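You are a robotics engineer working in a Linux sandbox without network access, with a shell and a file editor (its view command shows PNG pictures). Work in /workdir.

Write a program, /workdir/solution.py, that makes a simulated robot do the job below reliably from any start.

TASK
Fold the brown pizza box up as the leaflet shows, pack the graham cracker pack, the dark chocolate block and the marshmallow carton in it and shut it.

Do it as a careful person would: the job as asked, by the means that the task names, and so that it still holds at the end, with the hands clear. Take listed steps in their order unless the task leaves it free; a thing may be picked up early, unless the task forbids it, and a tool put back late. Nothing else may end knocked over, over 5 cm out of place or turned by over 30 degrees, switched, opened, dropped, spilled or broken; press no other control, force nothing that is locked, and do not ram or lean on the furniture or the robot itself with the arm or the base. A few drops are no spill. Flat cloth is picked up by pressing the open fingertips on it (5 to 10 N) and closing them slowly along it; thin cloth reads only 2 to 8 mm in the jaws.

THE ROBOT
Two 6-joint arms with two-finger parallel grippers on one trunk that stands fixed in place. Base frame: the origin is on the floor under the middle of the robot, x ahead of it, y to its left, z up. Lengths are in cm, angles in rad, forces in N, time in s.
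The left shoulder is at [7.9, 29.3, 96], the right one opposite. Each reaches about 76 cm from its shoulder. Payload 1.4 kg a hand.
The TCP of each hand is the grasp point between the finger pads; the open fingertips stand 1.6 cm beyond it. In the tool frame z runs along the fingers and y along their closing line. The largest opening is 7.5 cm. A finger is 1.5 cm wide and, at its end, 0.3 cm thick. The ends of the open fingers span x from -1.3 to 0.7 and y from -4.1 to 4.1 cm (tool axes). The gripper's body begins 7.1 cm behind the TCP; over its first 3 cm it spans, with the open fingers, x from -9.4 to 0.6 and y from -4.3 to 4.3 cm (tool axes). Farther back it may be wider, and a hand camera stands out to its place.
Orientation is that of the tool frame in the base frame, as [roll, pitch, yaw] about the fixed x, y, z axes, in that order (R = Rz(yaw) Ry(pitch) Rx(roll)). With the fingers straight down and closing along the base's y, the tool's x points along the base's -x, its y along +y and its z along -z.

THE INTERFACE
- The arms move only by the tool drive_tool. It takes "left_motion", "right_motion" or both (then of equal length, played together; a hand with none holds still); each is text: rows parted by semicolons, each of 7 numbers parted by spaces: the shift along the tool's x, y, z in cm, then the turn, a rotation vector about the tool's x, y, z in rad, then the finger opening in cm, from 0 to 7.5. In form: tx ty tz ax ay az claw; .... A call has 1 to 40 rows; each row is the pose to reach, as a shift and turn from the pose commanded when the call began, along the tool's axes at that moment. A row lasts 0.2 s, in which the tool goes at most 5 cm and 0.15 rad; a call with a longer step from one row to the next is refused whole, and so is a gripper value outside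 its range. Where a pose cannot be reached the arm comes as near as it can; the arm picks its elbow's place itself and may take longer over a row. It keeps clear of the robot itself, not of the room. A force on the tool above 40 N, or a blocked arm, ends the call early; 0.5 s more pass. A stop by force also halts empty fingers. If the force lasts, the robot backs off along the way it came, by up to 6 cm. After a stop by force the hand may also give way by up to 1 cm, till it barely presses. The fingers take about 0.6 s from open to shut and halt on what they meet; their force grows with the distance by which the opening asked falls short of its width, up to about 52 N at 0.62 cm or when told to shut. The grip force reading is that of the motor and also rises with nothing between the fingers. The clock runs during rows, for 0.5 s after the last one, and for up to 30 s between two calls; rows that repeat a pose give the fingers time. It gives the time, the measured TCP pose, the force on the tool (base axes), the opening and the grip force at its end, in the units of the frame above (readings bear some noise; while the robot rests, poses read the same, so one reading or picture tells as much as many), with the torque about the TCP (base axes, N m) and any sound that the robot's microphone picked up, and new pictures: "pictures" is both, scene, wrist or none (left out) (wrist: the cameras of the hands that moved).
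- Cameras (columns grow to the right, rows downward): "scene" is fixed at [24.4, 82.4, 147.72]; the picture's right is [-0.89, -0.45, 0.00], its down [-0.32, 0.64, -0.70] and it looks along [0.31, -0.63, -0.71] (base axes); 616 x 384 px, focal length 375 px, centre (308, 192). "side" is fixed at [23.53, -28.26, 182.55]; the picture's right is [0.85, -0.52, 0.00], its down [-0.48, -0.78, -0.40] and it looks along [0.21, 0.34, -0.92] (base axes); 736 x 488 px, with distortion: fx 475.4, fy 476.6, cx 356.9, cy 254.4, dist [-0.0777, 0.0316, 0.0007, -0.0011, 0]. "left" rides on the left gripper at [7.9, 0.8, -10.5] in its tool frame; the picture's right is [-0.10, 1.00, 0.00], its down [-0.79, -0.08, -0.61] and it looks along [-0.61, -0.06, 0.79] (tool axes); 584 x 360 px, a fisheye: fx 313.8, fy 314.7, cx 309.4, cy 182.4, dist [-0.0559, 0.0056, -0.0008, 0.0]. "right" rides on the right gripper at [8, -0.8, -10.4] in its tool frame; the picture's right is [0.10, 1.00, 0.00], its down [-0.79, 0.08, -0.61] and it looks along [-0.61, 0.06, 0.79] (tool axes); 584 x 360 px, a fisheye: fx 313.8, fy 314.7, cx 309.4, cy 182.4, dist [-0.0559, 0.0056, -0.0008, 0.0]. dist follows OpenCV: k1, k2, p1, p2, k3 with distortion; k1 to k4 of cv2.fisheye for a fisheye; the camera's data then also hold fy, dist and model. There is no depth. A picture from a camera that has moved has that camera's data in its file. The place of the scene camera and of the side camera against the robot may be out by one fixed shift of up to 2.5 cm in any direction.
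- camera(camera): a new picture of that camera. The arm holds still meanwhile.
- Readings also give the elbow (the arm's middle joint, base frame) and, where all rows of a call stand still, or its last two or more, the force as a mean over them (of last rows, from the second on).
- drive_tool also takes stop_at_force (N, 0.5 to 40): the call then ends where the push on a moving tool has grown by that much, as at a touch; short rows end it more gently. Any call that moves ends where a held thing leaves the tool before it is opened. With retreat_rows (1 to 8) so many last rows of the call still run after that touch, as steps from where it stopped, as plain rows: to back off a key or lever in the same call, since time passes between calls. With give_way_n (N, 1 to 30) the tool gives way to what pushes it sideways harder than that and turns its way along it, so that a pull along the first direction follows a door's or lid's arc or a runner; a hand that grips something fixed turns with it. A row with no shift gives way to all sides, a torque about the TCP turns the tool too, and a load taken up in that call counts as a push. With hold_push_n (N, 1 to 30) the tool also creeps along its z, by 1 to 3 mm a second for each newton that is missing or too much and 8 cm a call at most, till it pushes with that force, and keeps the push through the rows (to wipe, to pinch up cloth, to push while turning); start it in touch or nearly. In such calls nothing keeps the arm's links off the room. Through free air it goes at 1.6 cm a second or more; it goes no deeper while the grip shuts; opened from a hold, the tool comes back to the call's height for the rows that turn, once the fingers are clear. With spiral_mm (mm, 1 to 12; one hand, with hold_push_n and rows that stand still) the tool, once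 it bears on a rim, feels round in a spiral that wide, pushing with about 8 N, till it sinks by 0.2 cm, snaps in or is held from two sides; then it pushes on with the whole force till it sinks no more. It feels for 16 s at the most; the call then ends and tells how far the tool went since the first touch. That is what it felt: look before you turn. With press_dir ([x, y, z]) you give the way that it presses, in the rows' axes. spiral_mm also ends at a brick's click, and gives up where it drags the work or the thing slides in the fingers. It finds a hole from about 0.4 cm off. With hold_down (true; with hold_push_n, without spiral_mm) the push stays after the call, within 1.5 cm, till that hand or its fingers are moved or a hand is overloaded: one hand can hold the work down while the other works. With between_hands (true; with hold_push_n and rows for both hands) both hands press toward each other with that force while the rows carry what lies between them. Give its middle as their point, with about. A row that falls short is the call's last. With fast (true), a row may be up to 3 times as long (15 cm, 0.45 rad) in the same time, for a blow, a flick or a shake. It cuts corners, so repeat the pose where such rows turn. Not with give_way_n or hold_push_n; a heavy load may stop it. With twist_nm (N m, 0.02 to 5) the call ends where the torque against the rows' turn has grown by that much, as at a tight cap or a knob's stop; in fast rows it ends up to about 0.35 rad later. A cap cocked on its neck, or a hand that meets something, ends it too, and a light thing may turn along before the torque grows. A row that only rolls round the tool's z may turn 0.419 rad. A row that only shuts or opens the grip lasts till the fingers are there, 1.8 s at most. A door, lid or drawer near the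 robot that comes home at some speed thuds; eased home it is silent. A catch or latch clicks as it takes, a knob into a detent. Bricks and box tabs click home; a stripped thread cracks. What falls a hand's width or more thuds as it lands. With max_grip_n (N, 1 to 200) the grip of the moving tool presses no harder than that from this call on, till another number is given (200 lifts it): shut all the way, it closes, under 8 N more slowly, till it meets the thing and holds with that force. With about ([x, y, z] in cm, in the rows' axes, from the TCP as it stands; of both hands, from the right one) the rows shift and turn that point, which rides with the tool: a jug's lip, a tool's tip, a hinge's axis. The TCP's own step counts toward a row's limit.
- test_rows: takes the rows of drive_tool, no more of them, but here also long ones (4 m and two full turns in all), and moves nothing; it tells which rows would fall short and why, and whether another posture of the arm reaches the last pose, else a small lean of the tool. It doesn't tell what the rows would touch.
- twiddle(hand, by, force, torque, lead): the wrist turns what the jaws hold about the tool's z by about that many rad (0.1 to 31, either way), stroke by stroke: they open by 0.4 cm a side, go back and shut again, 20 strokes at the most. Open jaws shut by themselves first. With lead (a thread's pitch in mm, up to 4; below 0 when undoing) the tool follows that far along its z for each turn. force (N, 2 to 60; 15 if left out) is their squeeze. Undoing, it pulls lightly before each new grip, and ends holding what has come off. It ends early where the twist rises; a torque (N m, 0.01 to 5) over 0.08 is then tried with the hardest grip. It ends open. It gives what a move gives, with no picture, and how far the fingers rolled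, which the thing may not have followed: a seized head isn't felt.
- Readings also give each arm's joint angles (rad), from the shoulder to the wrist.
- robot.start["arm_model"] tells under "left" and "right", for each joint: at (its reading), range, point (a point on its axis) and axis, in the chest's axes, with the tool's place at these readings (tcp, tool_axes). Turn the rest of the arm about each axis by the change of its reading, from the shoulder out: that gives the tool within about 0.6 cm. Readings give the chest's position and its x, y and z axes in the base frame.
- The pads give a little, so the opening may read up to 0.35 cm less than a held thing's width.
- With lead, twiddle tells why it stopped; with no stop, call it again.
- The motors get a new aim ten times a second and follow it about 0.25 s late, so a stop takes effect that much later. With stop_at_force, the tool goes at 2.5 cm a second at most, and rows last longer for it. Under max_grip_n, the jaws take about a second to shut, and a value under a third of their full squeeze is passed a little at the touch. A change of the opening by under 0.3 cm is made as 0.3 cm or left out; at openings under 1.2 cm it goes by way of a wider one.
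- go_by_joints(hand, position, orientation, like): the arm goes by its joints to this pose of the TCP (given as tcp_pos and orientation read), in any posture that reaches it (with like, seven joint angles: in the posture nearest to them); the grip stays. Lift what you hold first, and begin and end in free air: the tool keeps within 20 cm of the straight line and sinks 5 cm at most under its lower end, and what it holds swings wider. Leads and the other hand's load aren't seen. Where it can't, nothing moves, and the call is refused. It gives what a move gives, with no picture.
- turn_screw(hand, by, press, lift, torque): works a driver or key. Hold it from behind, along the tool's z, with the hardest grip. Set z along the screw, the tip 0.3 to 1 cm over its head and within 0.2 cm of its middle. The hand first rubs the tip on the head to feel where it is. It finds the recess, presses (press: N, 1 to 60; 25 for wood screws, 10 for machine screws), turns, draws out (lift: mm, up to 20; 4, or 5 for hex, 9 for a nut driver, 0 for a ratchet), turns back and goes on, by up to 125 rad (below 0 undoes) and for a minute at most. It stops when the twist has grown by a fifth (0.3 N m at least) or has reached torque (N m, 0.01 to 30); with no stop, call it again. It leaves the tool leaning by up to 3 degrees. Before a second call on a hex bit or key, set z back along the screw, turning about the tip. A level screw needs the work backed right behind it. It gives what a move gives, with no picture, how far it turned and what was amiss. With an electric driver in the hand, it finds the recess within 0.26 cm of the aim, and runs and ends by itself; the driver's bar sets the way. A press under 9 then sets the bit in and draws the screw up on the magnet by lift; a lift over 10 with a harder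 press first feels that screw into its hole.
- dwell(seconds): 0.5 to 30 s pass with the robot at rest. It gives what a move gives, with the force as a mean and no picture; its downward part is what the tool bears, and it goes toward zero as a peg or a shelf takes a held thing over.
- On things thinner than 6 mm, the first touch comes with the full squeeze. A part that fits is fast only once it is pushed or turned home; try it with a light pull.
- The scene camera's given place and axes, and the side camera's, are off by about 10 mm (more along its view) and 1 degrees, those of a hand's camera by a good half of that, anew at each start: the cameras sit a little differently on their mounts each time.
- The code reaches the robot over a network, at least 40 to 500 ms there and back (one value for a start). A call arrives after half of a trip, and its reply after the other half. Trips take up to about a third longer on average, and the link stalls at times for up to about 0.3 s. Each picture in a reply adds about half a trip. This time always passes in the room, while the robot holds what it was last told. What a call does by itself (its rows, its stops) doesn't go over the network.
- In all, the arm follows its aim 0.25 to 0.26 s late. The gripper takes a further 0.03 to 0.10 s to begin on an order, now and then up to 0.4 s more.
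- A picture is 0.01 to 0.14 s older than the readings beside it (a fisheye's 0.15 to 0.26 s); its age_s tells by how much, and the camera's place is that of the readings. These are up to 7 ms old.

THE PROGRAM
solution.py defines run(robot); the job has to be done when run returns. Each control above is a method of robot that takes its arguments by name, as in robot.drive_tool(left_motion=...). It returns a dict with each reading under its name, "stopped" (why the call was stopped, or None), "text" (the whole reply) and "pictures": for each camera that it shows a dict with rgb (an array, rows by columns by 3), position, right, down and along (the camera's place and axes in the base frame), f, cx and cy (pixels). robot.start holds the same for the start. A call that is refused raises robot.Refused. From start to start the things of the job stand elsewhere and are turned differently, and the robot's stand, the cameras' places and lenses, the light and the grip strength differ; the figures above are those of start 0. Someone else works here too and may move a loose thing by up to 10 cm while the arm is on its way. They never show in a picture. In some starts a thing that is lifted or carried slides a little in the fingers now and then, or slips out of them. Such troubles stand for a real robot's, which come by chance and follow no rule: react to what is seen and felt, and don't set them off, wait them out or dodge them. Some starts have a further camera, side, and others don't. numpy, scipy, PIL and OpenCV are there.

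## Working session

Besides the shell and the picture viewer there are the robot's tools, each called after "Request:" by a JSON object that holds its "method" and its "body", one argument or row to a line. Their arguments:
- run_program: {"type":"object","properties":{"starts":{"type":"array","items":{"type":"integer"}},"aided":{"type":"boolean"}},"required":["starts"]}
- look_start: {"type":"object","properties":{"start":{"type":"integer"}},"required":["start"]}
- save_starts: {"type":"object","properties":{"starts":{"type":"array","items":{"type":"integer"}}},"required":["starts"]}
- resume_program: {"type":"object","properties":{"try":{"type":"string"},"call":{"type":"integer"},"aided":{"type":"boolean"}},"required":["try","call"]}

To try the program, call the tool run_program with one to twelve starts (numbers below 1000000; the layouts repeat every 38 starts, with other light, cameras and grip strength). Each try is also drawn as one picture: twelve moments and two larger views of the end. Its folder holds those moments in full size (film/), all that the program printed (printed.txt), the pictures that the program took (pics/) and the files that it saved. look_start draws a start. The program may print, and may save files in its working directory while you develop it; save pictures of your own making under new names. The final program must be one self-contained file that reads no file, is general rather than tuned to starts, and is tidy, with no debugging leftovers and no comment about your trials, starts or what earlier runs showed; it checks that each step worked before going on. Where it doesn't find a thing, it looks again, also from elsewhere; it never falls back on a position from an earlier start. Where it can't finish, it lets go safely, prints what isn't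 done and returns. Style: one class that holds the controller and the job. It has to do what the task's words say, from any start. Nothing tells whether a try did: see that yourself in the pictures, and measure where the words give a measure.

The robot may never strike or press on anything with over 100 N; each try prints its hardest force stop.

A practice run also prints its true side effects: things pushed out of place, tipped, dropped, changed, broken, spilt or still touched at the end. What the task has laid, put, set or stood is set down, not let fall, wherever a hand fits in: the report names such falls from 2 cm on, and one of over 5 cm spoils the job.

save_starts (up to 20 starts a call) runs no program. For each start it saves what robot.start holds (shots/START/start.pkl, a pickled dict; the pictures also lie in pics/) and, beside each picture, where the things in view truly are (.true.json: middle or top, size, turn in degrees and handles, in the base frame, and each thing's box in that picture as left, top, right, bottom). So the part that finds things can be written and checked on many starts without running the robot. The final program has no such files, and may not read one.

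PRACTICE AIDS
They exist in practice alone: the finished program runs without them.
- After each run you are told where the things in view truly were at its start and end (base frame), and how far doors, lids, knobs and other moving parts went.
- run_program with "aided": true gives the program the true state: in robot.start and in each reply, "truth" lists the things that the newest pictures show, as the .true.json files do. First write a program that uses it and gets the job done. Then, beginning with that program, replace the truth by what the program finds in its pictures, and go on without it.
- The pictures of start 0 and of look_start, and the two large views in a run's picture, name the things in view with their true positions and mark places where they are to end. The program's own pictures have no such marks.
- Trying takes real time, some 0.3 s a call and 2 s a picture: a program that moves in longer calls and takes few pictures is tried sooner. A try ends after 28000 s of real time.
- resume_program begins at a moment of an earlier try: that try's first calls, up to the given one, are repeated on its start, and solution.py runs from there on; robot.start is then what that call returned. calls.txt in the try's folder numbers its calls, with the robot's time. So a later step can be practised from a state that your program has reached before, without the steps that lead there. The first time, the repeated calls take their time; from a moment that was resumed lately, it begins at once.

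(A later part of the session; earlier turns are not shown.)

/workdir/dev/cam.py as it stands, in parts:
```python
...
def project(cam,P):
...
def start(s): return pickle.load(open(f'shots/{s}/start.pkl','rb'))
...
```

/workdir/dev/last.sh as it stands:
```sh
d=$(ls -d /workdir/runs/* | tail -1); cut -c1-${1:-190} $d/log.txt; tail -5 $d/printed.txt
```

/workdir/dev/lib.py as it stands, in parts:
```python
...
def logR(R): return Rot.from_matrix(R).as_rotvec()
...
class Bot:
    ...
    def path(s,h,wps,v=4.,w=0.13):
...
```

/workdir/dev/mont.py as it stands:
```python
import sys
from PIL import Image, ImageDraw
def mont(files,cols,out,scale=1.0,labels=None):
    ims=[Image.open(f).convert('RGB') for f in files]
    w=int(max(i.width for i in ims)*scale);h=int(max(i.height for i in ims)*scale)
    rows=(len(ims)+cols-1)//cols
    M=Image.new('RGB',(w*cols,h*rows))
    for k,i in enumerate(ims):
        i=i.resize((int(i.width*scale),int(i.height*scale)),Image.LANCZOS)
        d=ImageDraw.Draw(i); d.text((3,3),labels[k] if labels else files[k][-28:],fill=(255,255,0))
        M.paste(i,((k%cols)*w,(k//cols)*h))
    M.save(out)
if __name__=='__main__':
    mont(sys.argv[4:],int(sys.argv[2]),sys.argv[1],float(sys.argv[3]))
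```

```bash
cd /workdir; bash dev/last.sh; d=$(ls -d runs/* | tail -1); python3 dev/mont.py view/a.png 2 0.8 $d/o*.png
```

```text
l t310 [0.  0.  0.1] at [0.86 0.12 0.31] F 6 -4 5 g 6.98 0.0 | 38.9 11.9 74.1 -2.0 0 lbe=-1 lfe=-1 ls=79
l t311 [0.  0.  0.1] at [0.54 0.35 0.2 ] F 4 -1 4 g 6.98 0.0 | 38.7 12.1 74.1 -2.0 0 lbe=-1 lfe=-1 ls=79
l t312 [0 0 8] at [0.   0.24 7.74] F 0 0 -2 g 7.01 0.1 | 38.6 12.1 74.2 -2.0 0 lbe=-1 lfe=-1 ls=79
   >> right hand out of reach, approached as far as the arm can: row 16 (row 16: the arm would meet the other arm; short by 0.4 cm and 0.0 rad)
   >> right hand out of reach, approached as far as the arm can: row 15 (row 15: the arm would meet the robot's body; short by 0.9 cm and 0.017 rad)
r t320 [-1.  -2.   0.2] at [-6.92 -8.57 -0.12] F 4 4 12 g 0.0 36.5 | 37.9 11.2 74.1 -3.0 0 lbe=-1 lfe=-1 ls=62
!! reach left [12.  3.  9.] 0.5781872423649 [ 0.36  1.24  0.4   1.57  1.54 -0.68]
!! reach left [15.5  3.   3. ] 2.794904088522635 [ 0.35  1.45  0.21  1.53  1.54 -0.7 ]
!! reach left [15.5  3.   0.5] 2.497190682489445 [ 0.35  1.49  0.23  1.48  1.54 -0.7 ]
!! reach left [15.2  3.  -0.1] 2.3320353506896456 [ 0.35  1.41  0.41  1.38  1.54 -0.7 ]
l t324 [15.2  3.  -0.1] at [14.04  3.35 -0.11] F 0 -1 2 g 0.0 38.4 | 37.9 11.1 74.1 -3.0 0 lbe=-1 lfe=-1 ls=62
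!! reach left [14.6  3.  -0.1] 1.703751438201212 [ 0.35  1.38  0.48  1.35  1.54 -0.69]
l t326 [14.6  3.  -0.1] at [12.31  3.97 -0.24] F 0 1 3 g 0.0 39.2 | 36.6 11.2 74.1 2.0 0 lbe=-1 lfe=-1 ls=63
!! reach left [14.65  3.   -0.05] 1.7308158561932516 [ 0.35  1.38  0.49  1.34  1.54 -0.69]
l t328 [14.6  3.  -0.1] at [10.4   4.75 -0.01] F 1 3 0 g 0.0 38.3 | 35.4 11.2 74.2 7.0 0 lbe=-1 lfe=-1 ls=63 rs=1
!! reach left [14.63  3.    0.43] 1.6023520534034763 [ 0.35  1.32  0.58  1.3   1.54 -0.7 ]
l t330 [14.6  3.   0.4] at [7.35 4.49 0.65] F 0 0 1 g 0.0 38.3 | 34.3 11.4 74.1 12.0 0 lbe=-1 lfe=-1 ls=63
!! reach left [14.57  3.    0.91] 1.805960995478466 [ 0.35  1.38  0.44  1.39  1.54 -0.69]
l t331 [14.6  3.   0.9] at [5.91 4.27 0.97] F -5 2 1 g 0.0 38.7 | 34.3 11.4 74.1 12.0 0 lbe=-1 lfe=-1 ls=63
!! reach left [14.32  3.    1.83] 1.7652765110037216 [ 0.35  1.39  0.39  1.43  1.54 -0.69]
l t332 [14.3  3.   1.8] at [6.3  4.02 1.29] F -4 1 0 g 0.0 38.8 | 34.3 11.4 74.1 12.0 0 lbe=-1 lfe=-1 ls=63
!! reach left [13.91  3.    2.7 ] 1.2140343680970342 [ 0.35  1.27  0.58  1.34  1.54 -0.69]
l t334 [13.9  3.   2.7] at [6.13 4.07 1.55] F -8 3 0 g 0.0 39.0 | 34.3 11.4 74.1 12.0 0 lbe=-1 lfe=-1 ls=63
!! reach left [12.9  3.   3.7] 0.40946341030990707 [ 0.36  1.46  0.16  1.59  1.54 -0.69]
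l t336 [12.9  3.   3.7] at [7.58 3.54 2.9 ] F 6 -2 0 g 0.0 38.9 | 34.3 11.4 74.1 12.0 0 lbe=-1 lfe=-1 ls=63
l t336 [11.6  3.   4.1] at [7.82 3.34 3.61] F -4 2 1 g 0.0 38.3 | 34.3 11.4 74.1 12.0 0 lbe=-1 lfe=-1 ls=63
l t338 [9.9 3.  4.1] at [5.67 3.5  3.28] F 5 -2 -1 g 0.0 38.2 | 34.3 11.4 74.1 12.0 0 lbe=-1 lfe=-1 ls=63
l t340 [8.5 3.  3.9] at [3.68 3.71 2.92] F 2 -1 0 g 0.0 39.1 | 34.3 11.4 74.1 12.0 0 lbe=-1 lfe=-1 ls=63
l t342 [7.2 3.  3.4] at [1.94 3.78 1.85] F 1 0 0 g 0.0 38.6 | 34.3 11.4 74.1 12.0 0 lbe=-1 lfe=-1 ls=63
l t343 [6.3 3.  2.8] at [1.39 3.8  0.62] F 7 -3 -3 g 0.0 38.8 | 34.3 11.4 74.1 12.0 0 lbe=-1 lfe=-1 ls=63
l t346 [7.8 3.  3.7] at [5.11 3.32 2.87] F -6 1 0 g 0.0 38.9 | 34.3 11.4 74.1 12.0 0 lbe=-1 lfe=-1 ls=63
l t348 [9.2 3.  4. ] at [8.08 3.16 3.55] F 4 -1 -1 g 0.0 38.8 | 34.3 11.4 74.1 12.0 0 lbe=-1 lfe=-1 ls=63
l t350 [10.5  3.   3.7] at [10.19  3.12  3.49] F -10 4 0 g 0.0 39.0 | 34.3 11.4 74.1 12.0 0 lbe=-1 lfe=-1 ls=63
l t351 [11.4  3.   3.2] at [11.18  3.06  3.25] F -1 -1 1 g 0.0 38.5 | 34.3 11.4 74.1 12.0 0 lbe=-1 lfe=-1 ls=63
```

```bash
cd /workdir; python3 - <<'E'
import sys;sys.path.insert(0,'dev')
from exp import *
from cam import *
for s in (37,0,5):
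  st=start(s)
  for h in('left','right'):
    A=Arm(st['arm_model'][h]);p,R,P,Ax=A.fk(np.array([0,0,np.pi/2,0,np.pi/2,0.]))
    if s==37: print(h,p,'\n',R,'\n',np.c_[P,Ax,A.rng],st[h+'_elbow'],A.fk(A.at)[2][2])
    else: print(P[3],p,st['chest position'])
print(start(37)['text'][:1500]);print(start(37)['arm_model']['left'].keys())
E
```

```text
left [ 56.53  30.   123.99] 
 [[-0.  0.  1.]
 [ 0.  1. -0.]
 [-1.  0. -0.]] 
 [[  6.    30.    91.91   0.     0.    -1.    -2.58   3.02]
 [  8.    30.    96.    -0.     1.     0.    -1.54   2.06]
 [  8.01  30.   122.4   -0.     1.     0.     0.03   3.05]
 [ 32.5   30.   128.4   -0.     1.     0.    -1.54   1.54]
 [ 39.91  30.   132.35   0.     0.     1.     0.03   3.11]
 [ 43.43  30.   128.39  -1.     0.     0.    -2.06   2.06]] [15.39, 18.6, 119.09] [ 15.41  18.56 119.08]
right [ 56.52 -30.   124.01] 
 [[-0.  0.  1.]
 [ 0.  1. -0.]
 [-1.  0. -0.]] 
 [[  6.   -30.    91.91   0.     0.     1.    -2.58   3.02]
 [  8.   -29.99  96.     0.     1.     0.    -1.54   2.06]
 [  8.   -30.   122.4    0.     1.    -0.     0.03   3.05]
 [ 32.5  -30.   128.4    0.     1.     0.    -1.54   1.54]
 [ 39.9  -30.   132.35  -0.     0.    -1.     0.03   3.11]
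 [ 43.43 -30.   128.41   1.    -0.    -0.    -2.06   2.06]] [9.51, -30.4, 122.4] [  9.5  -30.36 122.36]
[ 32.5  30.  128.4] [ 56.53  30.   124.  ] [0.01, 0.01, 95.99]
[ 32.49 -30.   128.4 ] [ 56.52 -30.   124.01] [0.01, 0.01, 95.99]
[ 32.51  30.   128.4 ] [ 56.54  30.01 123.99] [0.02, 0.0, 95.99]
[ 32.5  -29.99 128.4 ] [ 56.53 -30.   124.  ] [0.02, 0.0, 95.99]
time_s: 0.0
left_tcp_pos: [27.17, -0.97, 95.82]
left_orientation: [-3.14, 0.007, 3.138]
left_wrist_force: [-0.2, 1.0, -1.5]
left_moment: [-0.02, -0.03, -0.03]
left_finger_gap: 7.5
left_gripper_force: 0.1
left_joint angles: [0.883, 0.506, 0.0, 1.272, 1.358, 1.574, 0.88]
left_elbow: [15.39, 18.6, 119.09]
right_tcp_pos: [30.07, -32.94, 95.26]
right_orientation: [3.138, 0.003, -3.138]
right_wrist_force: [0.2, -0.4, 0.6]
right_moment: [-0.04, 0.03, 0.02]
right_finger_gap: 7.5
right_gripper_force: 0.1
right_joint angles: [-0.105, 0.058, 0.0, 1.874, 1.206, 1.567, -0.108]
right_elbow: [9.51, -30.4, 122.4]
chest position: [0.0, 0.0, 96.02]
chest axes: [[1.0, 0.0, 0.0], [0.0, 1.0, 0.0], [0.0, 0.0, 1.0]]
dict_keys(['at', 'range', 'point', 'axis', 'slides', 'tcp', 'tool_axes'])
```

```bash
cd /workdir; ls runs/020_start37/pics | head; python3 dev/mont.py view/a.png 2 0.8 runs/020_start37/film/0[259]*.png runs/020_start37/film/11*.png
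```

```text
183_side.json
183_side.png
184_scene.json
184_scene.png
199_side.json
199_side.png
205_side.json
205_side.png
212_side.json
212_side.png
```

View /workdir/view/a.png

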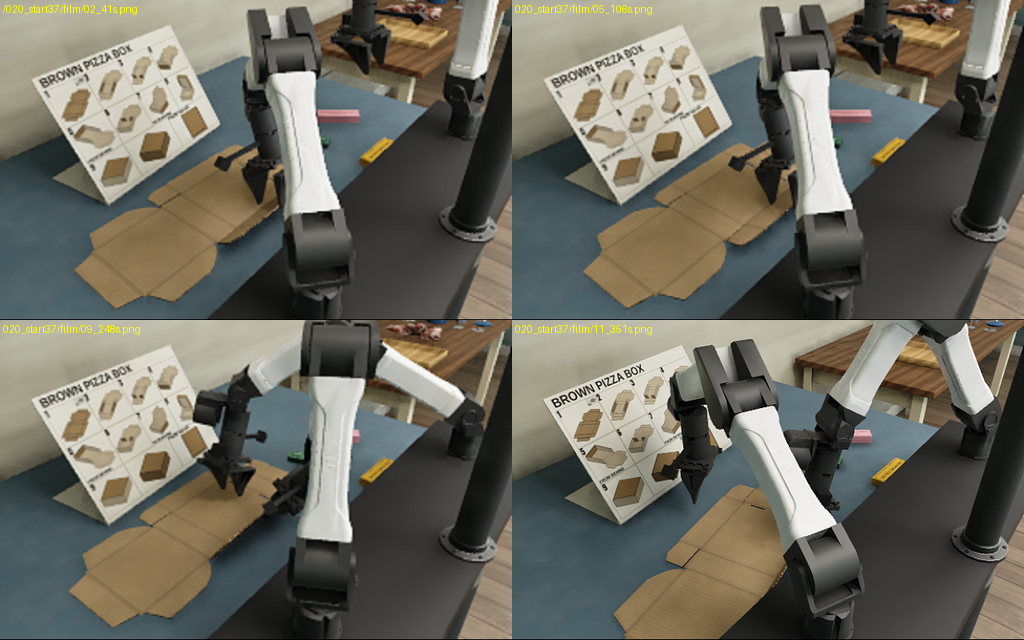

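```bash
cd /workdir; cat > dev/kin.py <<'E'
import numpy as np
from scipy.spatial.transform import Rotation

HANDS = ('left', 'right')
SIGN = {'left': -1, 'right': 1}
UPPER, FORE, WRIST, FLANGE = 26.4, (24.5, 6.0), 7.4, (4.4, 0.0, 16.63)
LOW = np.array([-2.58, -1.54, 0.035, -1.536, 0.035, -2.06])
HIGH = np.array([3.02, 2.06, 3.05, 1.536, 3.107, 2.06])
STIFF = np.array([80., 80, 80, 10, 10, 10])
TOOL = np.array([[0., 0, 1], [0, 1, 0], [-1, 0, 0]])


def turn(axis, angle):
    """Rotation matrices about a coordinate axis."""
    c, s = np.cos(angle), np.sin(angle)
    i, j = (axis + 1) % 3, (axis + 2) % 3
    R = np.zeros(np.shape(angle) + (3, 3))
    R[..., axis, axis] = 1
    R[..., i, i], R[..., j, j], R[..., j, i], R[..., i, j] = c, c, s, -s
    return R


def apply(R, v):
    return (R @ np.asarray(v, float)[..., None])[..., 0]


def chain(hand, q):
    """TCP, tool axes, and each joint's origin and axis."""
    s = SIGN[hand]
    R0 = turn(2, s * q[..., 0])
    R1 = R0 @ turn(1, q[..., 1])
    R2 = R1 @ turn(1, q[..., 2] - np.pi / 2)
    R3 = R2 @ turn(1, q[..., 3])
    R = R3 @ turn(2, s * (np.pi / 2 - q[..., 4])) @ turn(0, s * q[..., 5]) @ TOOL
    shoulder = [6, -30 * s, 96] + 2 * R0[..., 0]
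    elbow = shoulder + UPPER * R1[..., 2]
    wrist = elbow + FORE[0] * R2[..., 0] + FORE[1] * R2[..., 2]
    flange = wrist + WRIST * R3[..., 0]
    origins = np.stack([shoulder - 2 * R0[..., 0], shoulder, elbow, wrist, flange, flange], -2)
    axes = np.stack([s * R0[..., 2], R0[..., 1], R0[..., 1], R0[..., 1], -s * R3[..., 2], s * R[..., 2]], -2)
    return flange + apply(R, FLANGE), R, origins, axes


def joints_for(hand, p, R):
    """Joint angles of a pose; beyond the reach the elbow's angle falls far below its range."""
    s = SIGN[hand]
    w = p - apply(R, FLANGE) - [6, -30 * s, 96]
    swing = np.arctan2(w[..., 1], w[..., 0])
    M = turn(2, -swing) @ R @ TOOL.T
    pitch = np.arctan2(-M[..., 2, 0], M[..., 0, 0])
    yaw = np.arcsin(np.clip(M[..., 1, 0], -1, 1))
    roll = np.arctan2(-M[..., 1, 2], M[..., 1, 1])
    out = np.hypot(w[..., 0], w[..., 1]) - 2 - WRIST * np.cos(pitch)
    up = w[..., 2] + WRIST * np.sin(pitch)
    fore = np.hypot(*FORE)
    c = (out ** 2 + up ** 2 - UPPER ** 2 - fore ** 2) / (2 * UPPER * fore)
    bend = np.arccos(np.clip(c, -1, 1))
    shoulder = np.arctan2(out, up) - np.arctan2(fore * np.sin(bend), UPPER + fore * np.cos(bend))
    elbow = bend + np.arctan2(FORE[1], FORE[0])
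    q = [s * swing, shoulder, np.where(c < 1, elbow, -c), pitch - shoulder - elbow + np.pi / 2, np.pi / 2 - s * yaw, s * roll]
    return np.stack(q, -1)


def balls(hand, q):
    """Spheres (centres, radii) that wrap an arm and its hand."""
    p, R, O, A = chain(hand, q)
    side = A[..., 1, :]
    ahead = (O[..., 3, :] - O[..., 2, :]) / np.hypot(*FORE)
    over = np.cross(ahead, side)
    pts = [O[..., 1, :] + t * (O[..., 2, :] - O[..., 1, :]) for t in (0, .25, .5, .75, 1)]
    pts += [O[..., 3, :] - 25.2 * t * (ahead - .2 * over) for t in (0, .2, .4, .6, .8)]
    pts += [O[..., 4, :], O[..., 4, :] - 5 * SIGN[hand] * A[..., 4, :]]
    pts += [p + apply(R, b[:3]) for b in HAND_BALLS]
    return np.stack(pts, -2), np.r_[[4.5] * 5, [4.2] * 5, 4.2, 4.2, HAND_BALLS[:, 3]]


HAND_BALLS = np.array([[-4.4, 0, -12, 3.6], [-7, -2.4, -8.4, 3], [-7, 2.4, -8.4, 3], [-1.8, -2.4, -8.4, 3], [-1.8, 2.4, -8.4, 3],
                       [-3, 0, -4.4, 3.2], [-1.2, 0, -1, 2], [3.5, 0, -12.5, 1.5], [8.5, 0, -11.8, 2.4]])
E
cat > dev/t15.py <<'E'
import sys; sys.path.insert(0,'dev')
from exp import *
from cam import *
import kin
from kin import *
ims=[]
for s in range(38):
    st=start(s)
    for h in HANDS:
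        q=np.array(st[h+'_joint angles'])[[0,1,3,4,5,6]];p,R,_,_=chain(h,q)
        if s<3: print(p-st[h+'_tcp_pos'],logR(R.T@rpy(st[h+'_orientation']))*57,joints_for(h,p,R)-q)
d=pickle.load(open('dev/cal37.pkl','rb'))[0];print(np.array([chain(o['h'],o['q'])[0]-o['pose'][0] for o in d]).std(0),np.array([o['pose'][1].T@(chain(o['h'],o['q'])[0]-o['pose'][0]) for o in d]).mean(0))
for s,n in((37,'scene'),(37,'side'),(5,'scene'),(12,'scene')):
    st=start(s);cam=st['pictures'][n];im=cam['rgb'].copy()
    for h in HANDS:
        C,r=balls(h,np.array(st[h+'_joint angles'])[[0,1,3,4,5,6]])
        for c,rr in zip(C,r): cv2.circle(im,tuple(project(cam,c).astype(int)),int(cam['f']*rr/((c-cam['position'])@cam['along'])),(0,255,0),1)
    for z in(89,86):
        P=np.array([[x,y,z] for x in(16,) for y in np.arange(-45,46,2.)]+[[x,y,z] for y in(-45,45) for x in np.arange(-10,16,2.)])
        for u in project(cam,P): cv2.circle(im,tuple(u.astype(int)),1,(255,0,0),-1)
    ims.append(cv2.resize(im,(616,400)))
cv2.imwrite('view/a.png',np.vstack([np.hstack(ims[:2]),np.hstack(ims[2:])])[...,::-1])
E
python3 dev/t15.py
```

```text
[-0.02 -0.01  0.02] [0.01 0.04 0.03] [ 0. -0.  0.  0.  0.  0.]
[ 0.01 -0.02  0.04] [-0.06  0.09 -0.08] [ 0.  0.  0. -0.  0.  0.]
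[ 0.01 -0.04 -0.04] [-0.    0.06 -0.02] [ 0.  0.  0. -0.  0. -0.]
[0.05 0.01 0.01] [-0.01  0.05 -0.02] [-0.  0. -0.  0.  0.  0.]
[-0.    0.01  0.02] [ 0.   -0.02 -0.02] [ 0. -0. -0.  0.  0.  0.]
[-0.01  0.01 -0.01] [ 0.04 -0.09  0.02] [-0. -0.  0. -0.  0. -0.]
[0.03 0.02 0.03] [-0.  0.  0.]
```

View /workdir/view/a.png

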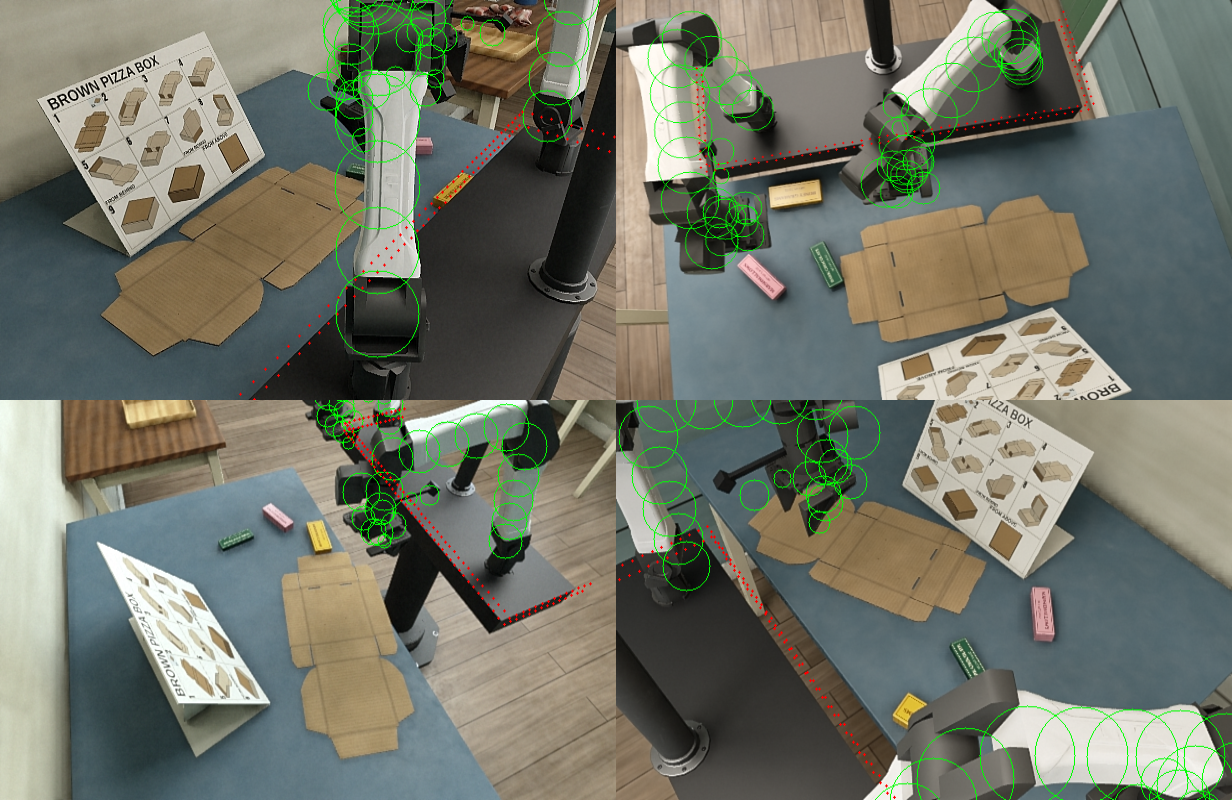

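```bash
cd /workdir; ls; ls dev; cat dev/kin.py; cat dev/lib.py
```

```text
dev
pics
runs
shots
solution.py
start0
view
__pycache__
cal37.pkl
cam.py
exp.py
exp0.py
geom.py
kin.py
last.sh
lib.py
mont.py
rect.py
stiff.pkl
summ.py
sweep37.pkl
t1.py
t10.py
t11.py
t12.py
t13.py
t14.py
t15.py
t2.py
t3.py
t4.py
t5.py
t6.py
t7.py
t8.py
t9.py
vis.py
x37.pkl
import numpy as np
from scipy.spatial.transform import Rotation

HANDS = ('left', 'right')
SIGN = {'left': -1, 'right': 1}
UPPER, FORE, WRIST, FLANGE = 26.4, (24.5, 6.0), 7.4, (4.4, 0.0, 16.63)
LOW = np.array([-2.58, -1.54, 0.035, -1.536, 0.035, -2.06])
HIGH = np.array([3.02, 2.06, 3.05, 1.536, 3.107, 2.06])
STIFF = np.array([80., 80, 80, 10, 10, 10])
TOOL = np.array([[0., 0, 1], [0, 1, 0], [-1, 0, 0]])


def turn(axis, angle):
    """Rotation matrices about a coordinate axis."""
    c, s = np.cos(angle), np.sin(angle)
    i, j = (axis + 1) % 3, (axis + 2) % 3
    R = np.zeros(np.shape(angle) + (3, 3))
    R[..., axis, axis] = 1
    R[..., i, i], R[..., j, j], R[..., j, i], R[..., i, j] = c, c, s, -s
    return R


def apply(R, v):
    return (R @ np.asarray(v, float)[..., None])[..., 0]


def chain(hand, q):
    """TCP, tool axes, and each joint's origin and axis."""
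    s = SIGN[hand]
    R0 = turn(2, s * q[..., 0])
    R1 = R0 @ turn(1, q[..., 1])
    R2 = R1 @ turn(1, q[..., 2] - np.pi / 2)
    R3 = R2 @ turn(1, q[..., 3])
    R = R3 @ turn(2, s * (np.pi / 2 - q[..., 4])) @ turn(0, s * q[..., 5]) @ TOOL
    shoulder = [6, -30 * s, 96] + 2 * R0[..., 0]
    elbow = shoulder + UPPER * R1[..., 2]
    wrist = elbow + FORE[0] * R2[..., 0] + FORE[1] * R2[..., 2]
    flange = wrist + WRIST * R3[..., 0]
    origins = np.stack([shoulder - 2 * R0[..., 0], shoulder, elbow, wrist, flange, flange], -2)
    axes = np.stack([s * R0[..., 2], R0[..., 1], R0[..., 1], R0[..., 1], -s * R3[..., 2], s * R[..., 2]], -2)
    return flange + apply(R, FLANGE), R, origins, axes


def joints_for(hand, p, R):
    """Joint angles of a pose; beyond the reach the elbow's angle falls far below its range."""
    s = SIGN[hand]
    w = p - apply(R, FLANGE) - [6, -30 * s, 96]
    swing = np.arctan2(w[..., 1], w[..., 0])
    M = turn(2, -swing) @ R @ TOOL.T
    pitch = np.arctan2(-M[..., 2, 0], M[..., 0, 0])
    yaw = np.arcsin(np.clip(M[..., 1, 0], -1, 1))
    roll = np.arctan2(-M[..., 1, 2], M[..., 1, 1])
    out = np.hypot(w[..., 0], w[..., 1]) - 2 - WRIST * np.cos(pitch)
    up = w[..., 2] + WRIST * np.sin(pitch)
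    fore = np.hypot(*FORE)
    c = (out ** 2 + up ** 2 - UPPER ** 2 - fore ** 2) / (2 * UPPER * fore)
    bend = np.arccos(np.clip(c, -1, 1))
    shoulder = np.arctan2(out, up) - np.arctan2(fore * np.sin(bend), UPPER + fore * np.cos(bend))
    elbow = bend + np.arctan2(FORE[1], FORE[0])
    q = [s * swing, shoulder, np.where(c < 1, elbow, -c), pitch - shoulder - elbow + np.pi / 2, np.pi / 2 - s * yaw, s * roll]
    return np.stack(q, -1)


def balls(hand, q):
    """Spheres (centres, radii) that wrap an arm and its hand."""
    p, R, O, A = chain(hand, q)
    side = A[..., 1, :]
    ahead = (O[..., 3, :] - O[..., 2, :]) / np.hypot(*FORE)
    over = np.cross(ahead, side)
    pts = [O[..., 1, :] + t * (O[..., 2, :] - O[..., 1, :]) for t in (0, .25, .5, .75, 1)]
    pts += [O[..., 3, :] - 25.2 * t * (ahead - .2 * over) for t in (0, .2, .4, .6, .8)]
    pts += [O[..., 4, :], O[..., 4, :] - 5 * SIGN[hand] * A[..., 4, :]]
    pts += [p + apply(R, b[:3]) for b in HAND_BALLS]
    return np.stack(pts, -2), np.r_[[4.5] * 5, [4.2] * 5, 4.2, 4.2, HAND_BALLS[:, 3]]


HAND_BALLS = np.array([[-4.4, 0, -12, 3.6], [-7, -2.4, -8.4, 3], [-7, 2.4, -8.4, 3], [-1.8, -2.4, -8.4, 3], [-1.8, 2.4, -8.4, 3],
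                       [-3, 0, -4.4, 3.2], [-1.2, 0, -1, 2], [3.5, 0, -12.5, 1.5], [8.5, 0, -11.8, 2.4]])
import re, numpy as np, cv2, pickle, json
from scipy.spatial.transform import Rotation as Rot
np.set_printoptions(precision=2,suppress=True,linewidth=200)
def rv(v): return Rot.from_rotvec(np.asarray(v,float)).as_matrix()
def logR(R): return Rot.from_matrix(R).as_rotvec()
def rpy(o): return Rot.from_euler('xyz',o).as_matrix()
def Rz(a): return rv([0,0,np.radians(a)])
def Ry(a): return rv([0,np.radians(a),0])
def Rx(a): return rv([np.radians(a),0,0])
DOWN=np.diag([-1.,1.,-1.])
class Arm:
    def __init__(s,m,chest=(0,0,96.)):
        k=[0,1,3,4,5,6]
        s.at=np.array(m['at'])[k];s.rng=np.array(m['range'])[k]
        s.pt=np.array(m['point'])[k]+chest;s.ax=np.array(m['axis'])[k];s.ax/=np.linalg.norm(s.ax,axis=1)[:,None]
        s.tcp=np.array(m['tcp'])+chest
        u,_,v=np.linalg.svd(np.array(m['tool_axes']).T);s.R0=u@v
        s.K=[np.array([[0,-a[2],a[1]],[a[2],0,-a[0]],[-a[1],a[0],0]]) for a in s.ax]
    def fk(s,q):
        R=np.eye(3);t=np.zeros(3);P=[];A=[]
        for i in range(6):
            P.append(R@s.pt[i]+t);A.append(R@s.ax[i])
            d=q[i]-s.at[i];K=s.K[i];Ri=np.eye(3)+np.sin(d)*K+(1-np.cos(d))*K@K
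            t=t+R@(s.pt[i]-Ri@s.pt[i]);R=R@Ri
        return R@s.tcp+t,R@s.R0,np.array(P),np.array(A)
    def ik(s,p,R,q,margin=0.03,it=60):
        q=np.array(q,float)
        for _ in range(it):
            pp,RR,P,A=s.fk(q)
            e=np.r_[p-pp,20*logR(R@RR.T)]
            if np.abs(e).max()<0.01: break
            J=np.r_[np.cross(A,pp-P).T,20*A.T]
            dq=J.T@np.linalg.solve(J@J.T+0.5*np.eye(6),e)
            dq*=min(1,0.4/np.abs(dq).max())
            q=np.clip(q+dq,s.rng[:,0]+margin,s.rng[:,1]-margin)
        return q,np.linalg.norm(e)
class Bot:
    def __init__(s,robot):
        s.r=robot;s.last=robot.start;s.cmd={};s.gap={};s.T={}
        if robot.start.get('time_s',1)>0: s.last=robot.dwell(seconds=.5)
        for h in('left','right'):
            s.cmd[h]=s.pose(h);s.gap[h]=min(7.5,s.last[h+'_finger_gap'])
        s.note(robot.start)
    def note(s,r):
        s.last={**s.last,**r}
        for ln in r['text'].split('\n'):
            if not re.match(r'(time_s|(left|right)_(tcp|ori|wrist|moment|finger|gripper|joint|elbow)|chest|(left|right) joints allow|truth|taken|(left|right)_mean)',ln) and ln.strip(): print('   >>',ln[:400])
        for t in (r.get('truth') or []): s.T[t['name'].replace('brown pizza box ','')]=t
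        return r
    def pose(s,h): return np.array(s.last[h+'_tcp_pos'],float),rpy(s.last[h+'_orientation'])
    def q(s,h): return np.array(s.last[h+'_joint angles'])[[0,1,3,4,5,6]]
    def path(s,h,wps,v=4.,w=0.13):
        p,R=s.cmd[h];g=s.gap[h];out=[]
        for wp in wps:
            p1=p if wp[0] is None else np.array(wp[0],float);R1=R if wp[1] is None else wp[1];g1=g if len(wp)<3 or wp[2] is None else wp[2]
            d=logR(R.T@R1);n=max(1,int(np.ceil(max(np.linalg.norm(p1-p)/v,np.linalg.norm(d)/w))))
            if len(wp)>3: n=max(n,wp[3])
            for k in range(1,n+1): out.append((p+(p1-p)*k/n,R@rv(d*k/n),g+(g1-g)*k/n))
            p,R,g=p1,R1,g1
        return out
    def play(s,paths,**kw):
        n=max(len(v) for v in paths.values())
        paths={h:v+[v[-1]]*(n-len(v)) for h,v in paths.items()}
        pic=kw.pop('pictures',None)
        for a in range(0,n,40):
            args=dict(kw)
            if pic and a+40>=n: args['pictures']=pic
            for h,v in paths.items():
                p0,R0=s.cmd[h]
                args[h+'_motion']='; '.join(' '.join('%.4f'%x for x in np.r_[R0.T@(p-p0),logR(R0.T@R),np.clip(g,0,7.5)]) for p,R,g in v[a:a+40])
            r=s.note(s.r.drive_tool(**args))
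            for h,v in paths.items():
                e=v[a:a+40][-1];s.cmd[h]=(e[0],e[1]);s.gap[h]=e[2]
            if r['stopped']:
                print('STOPPED',r['stopped'])
                for h in paths: s.cmd[h]=s.pose(h)
                break
        return r
    def go(s,h,*wps,v=4.,w=0.13,**kw): return s.play({h:s.path(h,wps,v,w)},**kw)
    def look(s,c): return s.note(s.r.camera(camera=c))['pictures'][c]
    def show(s,h,tag=''):
        p,R=s.pose(h);pc,Rc=s.cmd[h]
        print(tag,h,'t',s.last['time_s'],'p',p,'dp',p-pc,'drot',np.degrees(logR(R@Rc.T)),'F',s.last[h+'_wrist_force'],'gap',s.last[h+'_finger_gap'],s.last[h+'_gripper_force'])

    def box(s):
        t=s.T['brown pizza box'];return np.array([t['centre'][0],t['centre'][1],74.]),Rz(t['yaw'])
    def ang(s,tag=''):
        t=s.T['brown pizza box']
        ab=lambda n:''.join(w[0] for w in n.split())
        now={x['name'].replace('brown pizza box ','') for x in s.last.get('truth') or []}
        print(tag,'box',t['centre'],t['yaw'],t['tilt'],' '.join(f"{ab(n)}={x['now']:.0f}" for n,x in sorted(s.T.items()) if 'now' in x and n in now and abs(x['now'])>.5))
def tcp_for(tip,R,y=0.,x=-.25): return np.array(tip,float)-R@np.array([x,y,1.6])
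import sys as _s, builtins as _b
def tolog():
    f=open('log.txt','w',buffering=1);_s.stdout=f
def jpath(b,arm,h,p,R,g):
    q0,_=arm.ik(*b.cmd[h],b.q(h));q1,e=arm.ik(p,R,q0)
    if e>.1: return None
    n=max(2,int(np.abs(q1-q0).max()/.1))
    return [(*arm.fk(q0+(q1-q0)*k/n)[:2],g) for k in range(1,n)]+[(p,R,g)]
```

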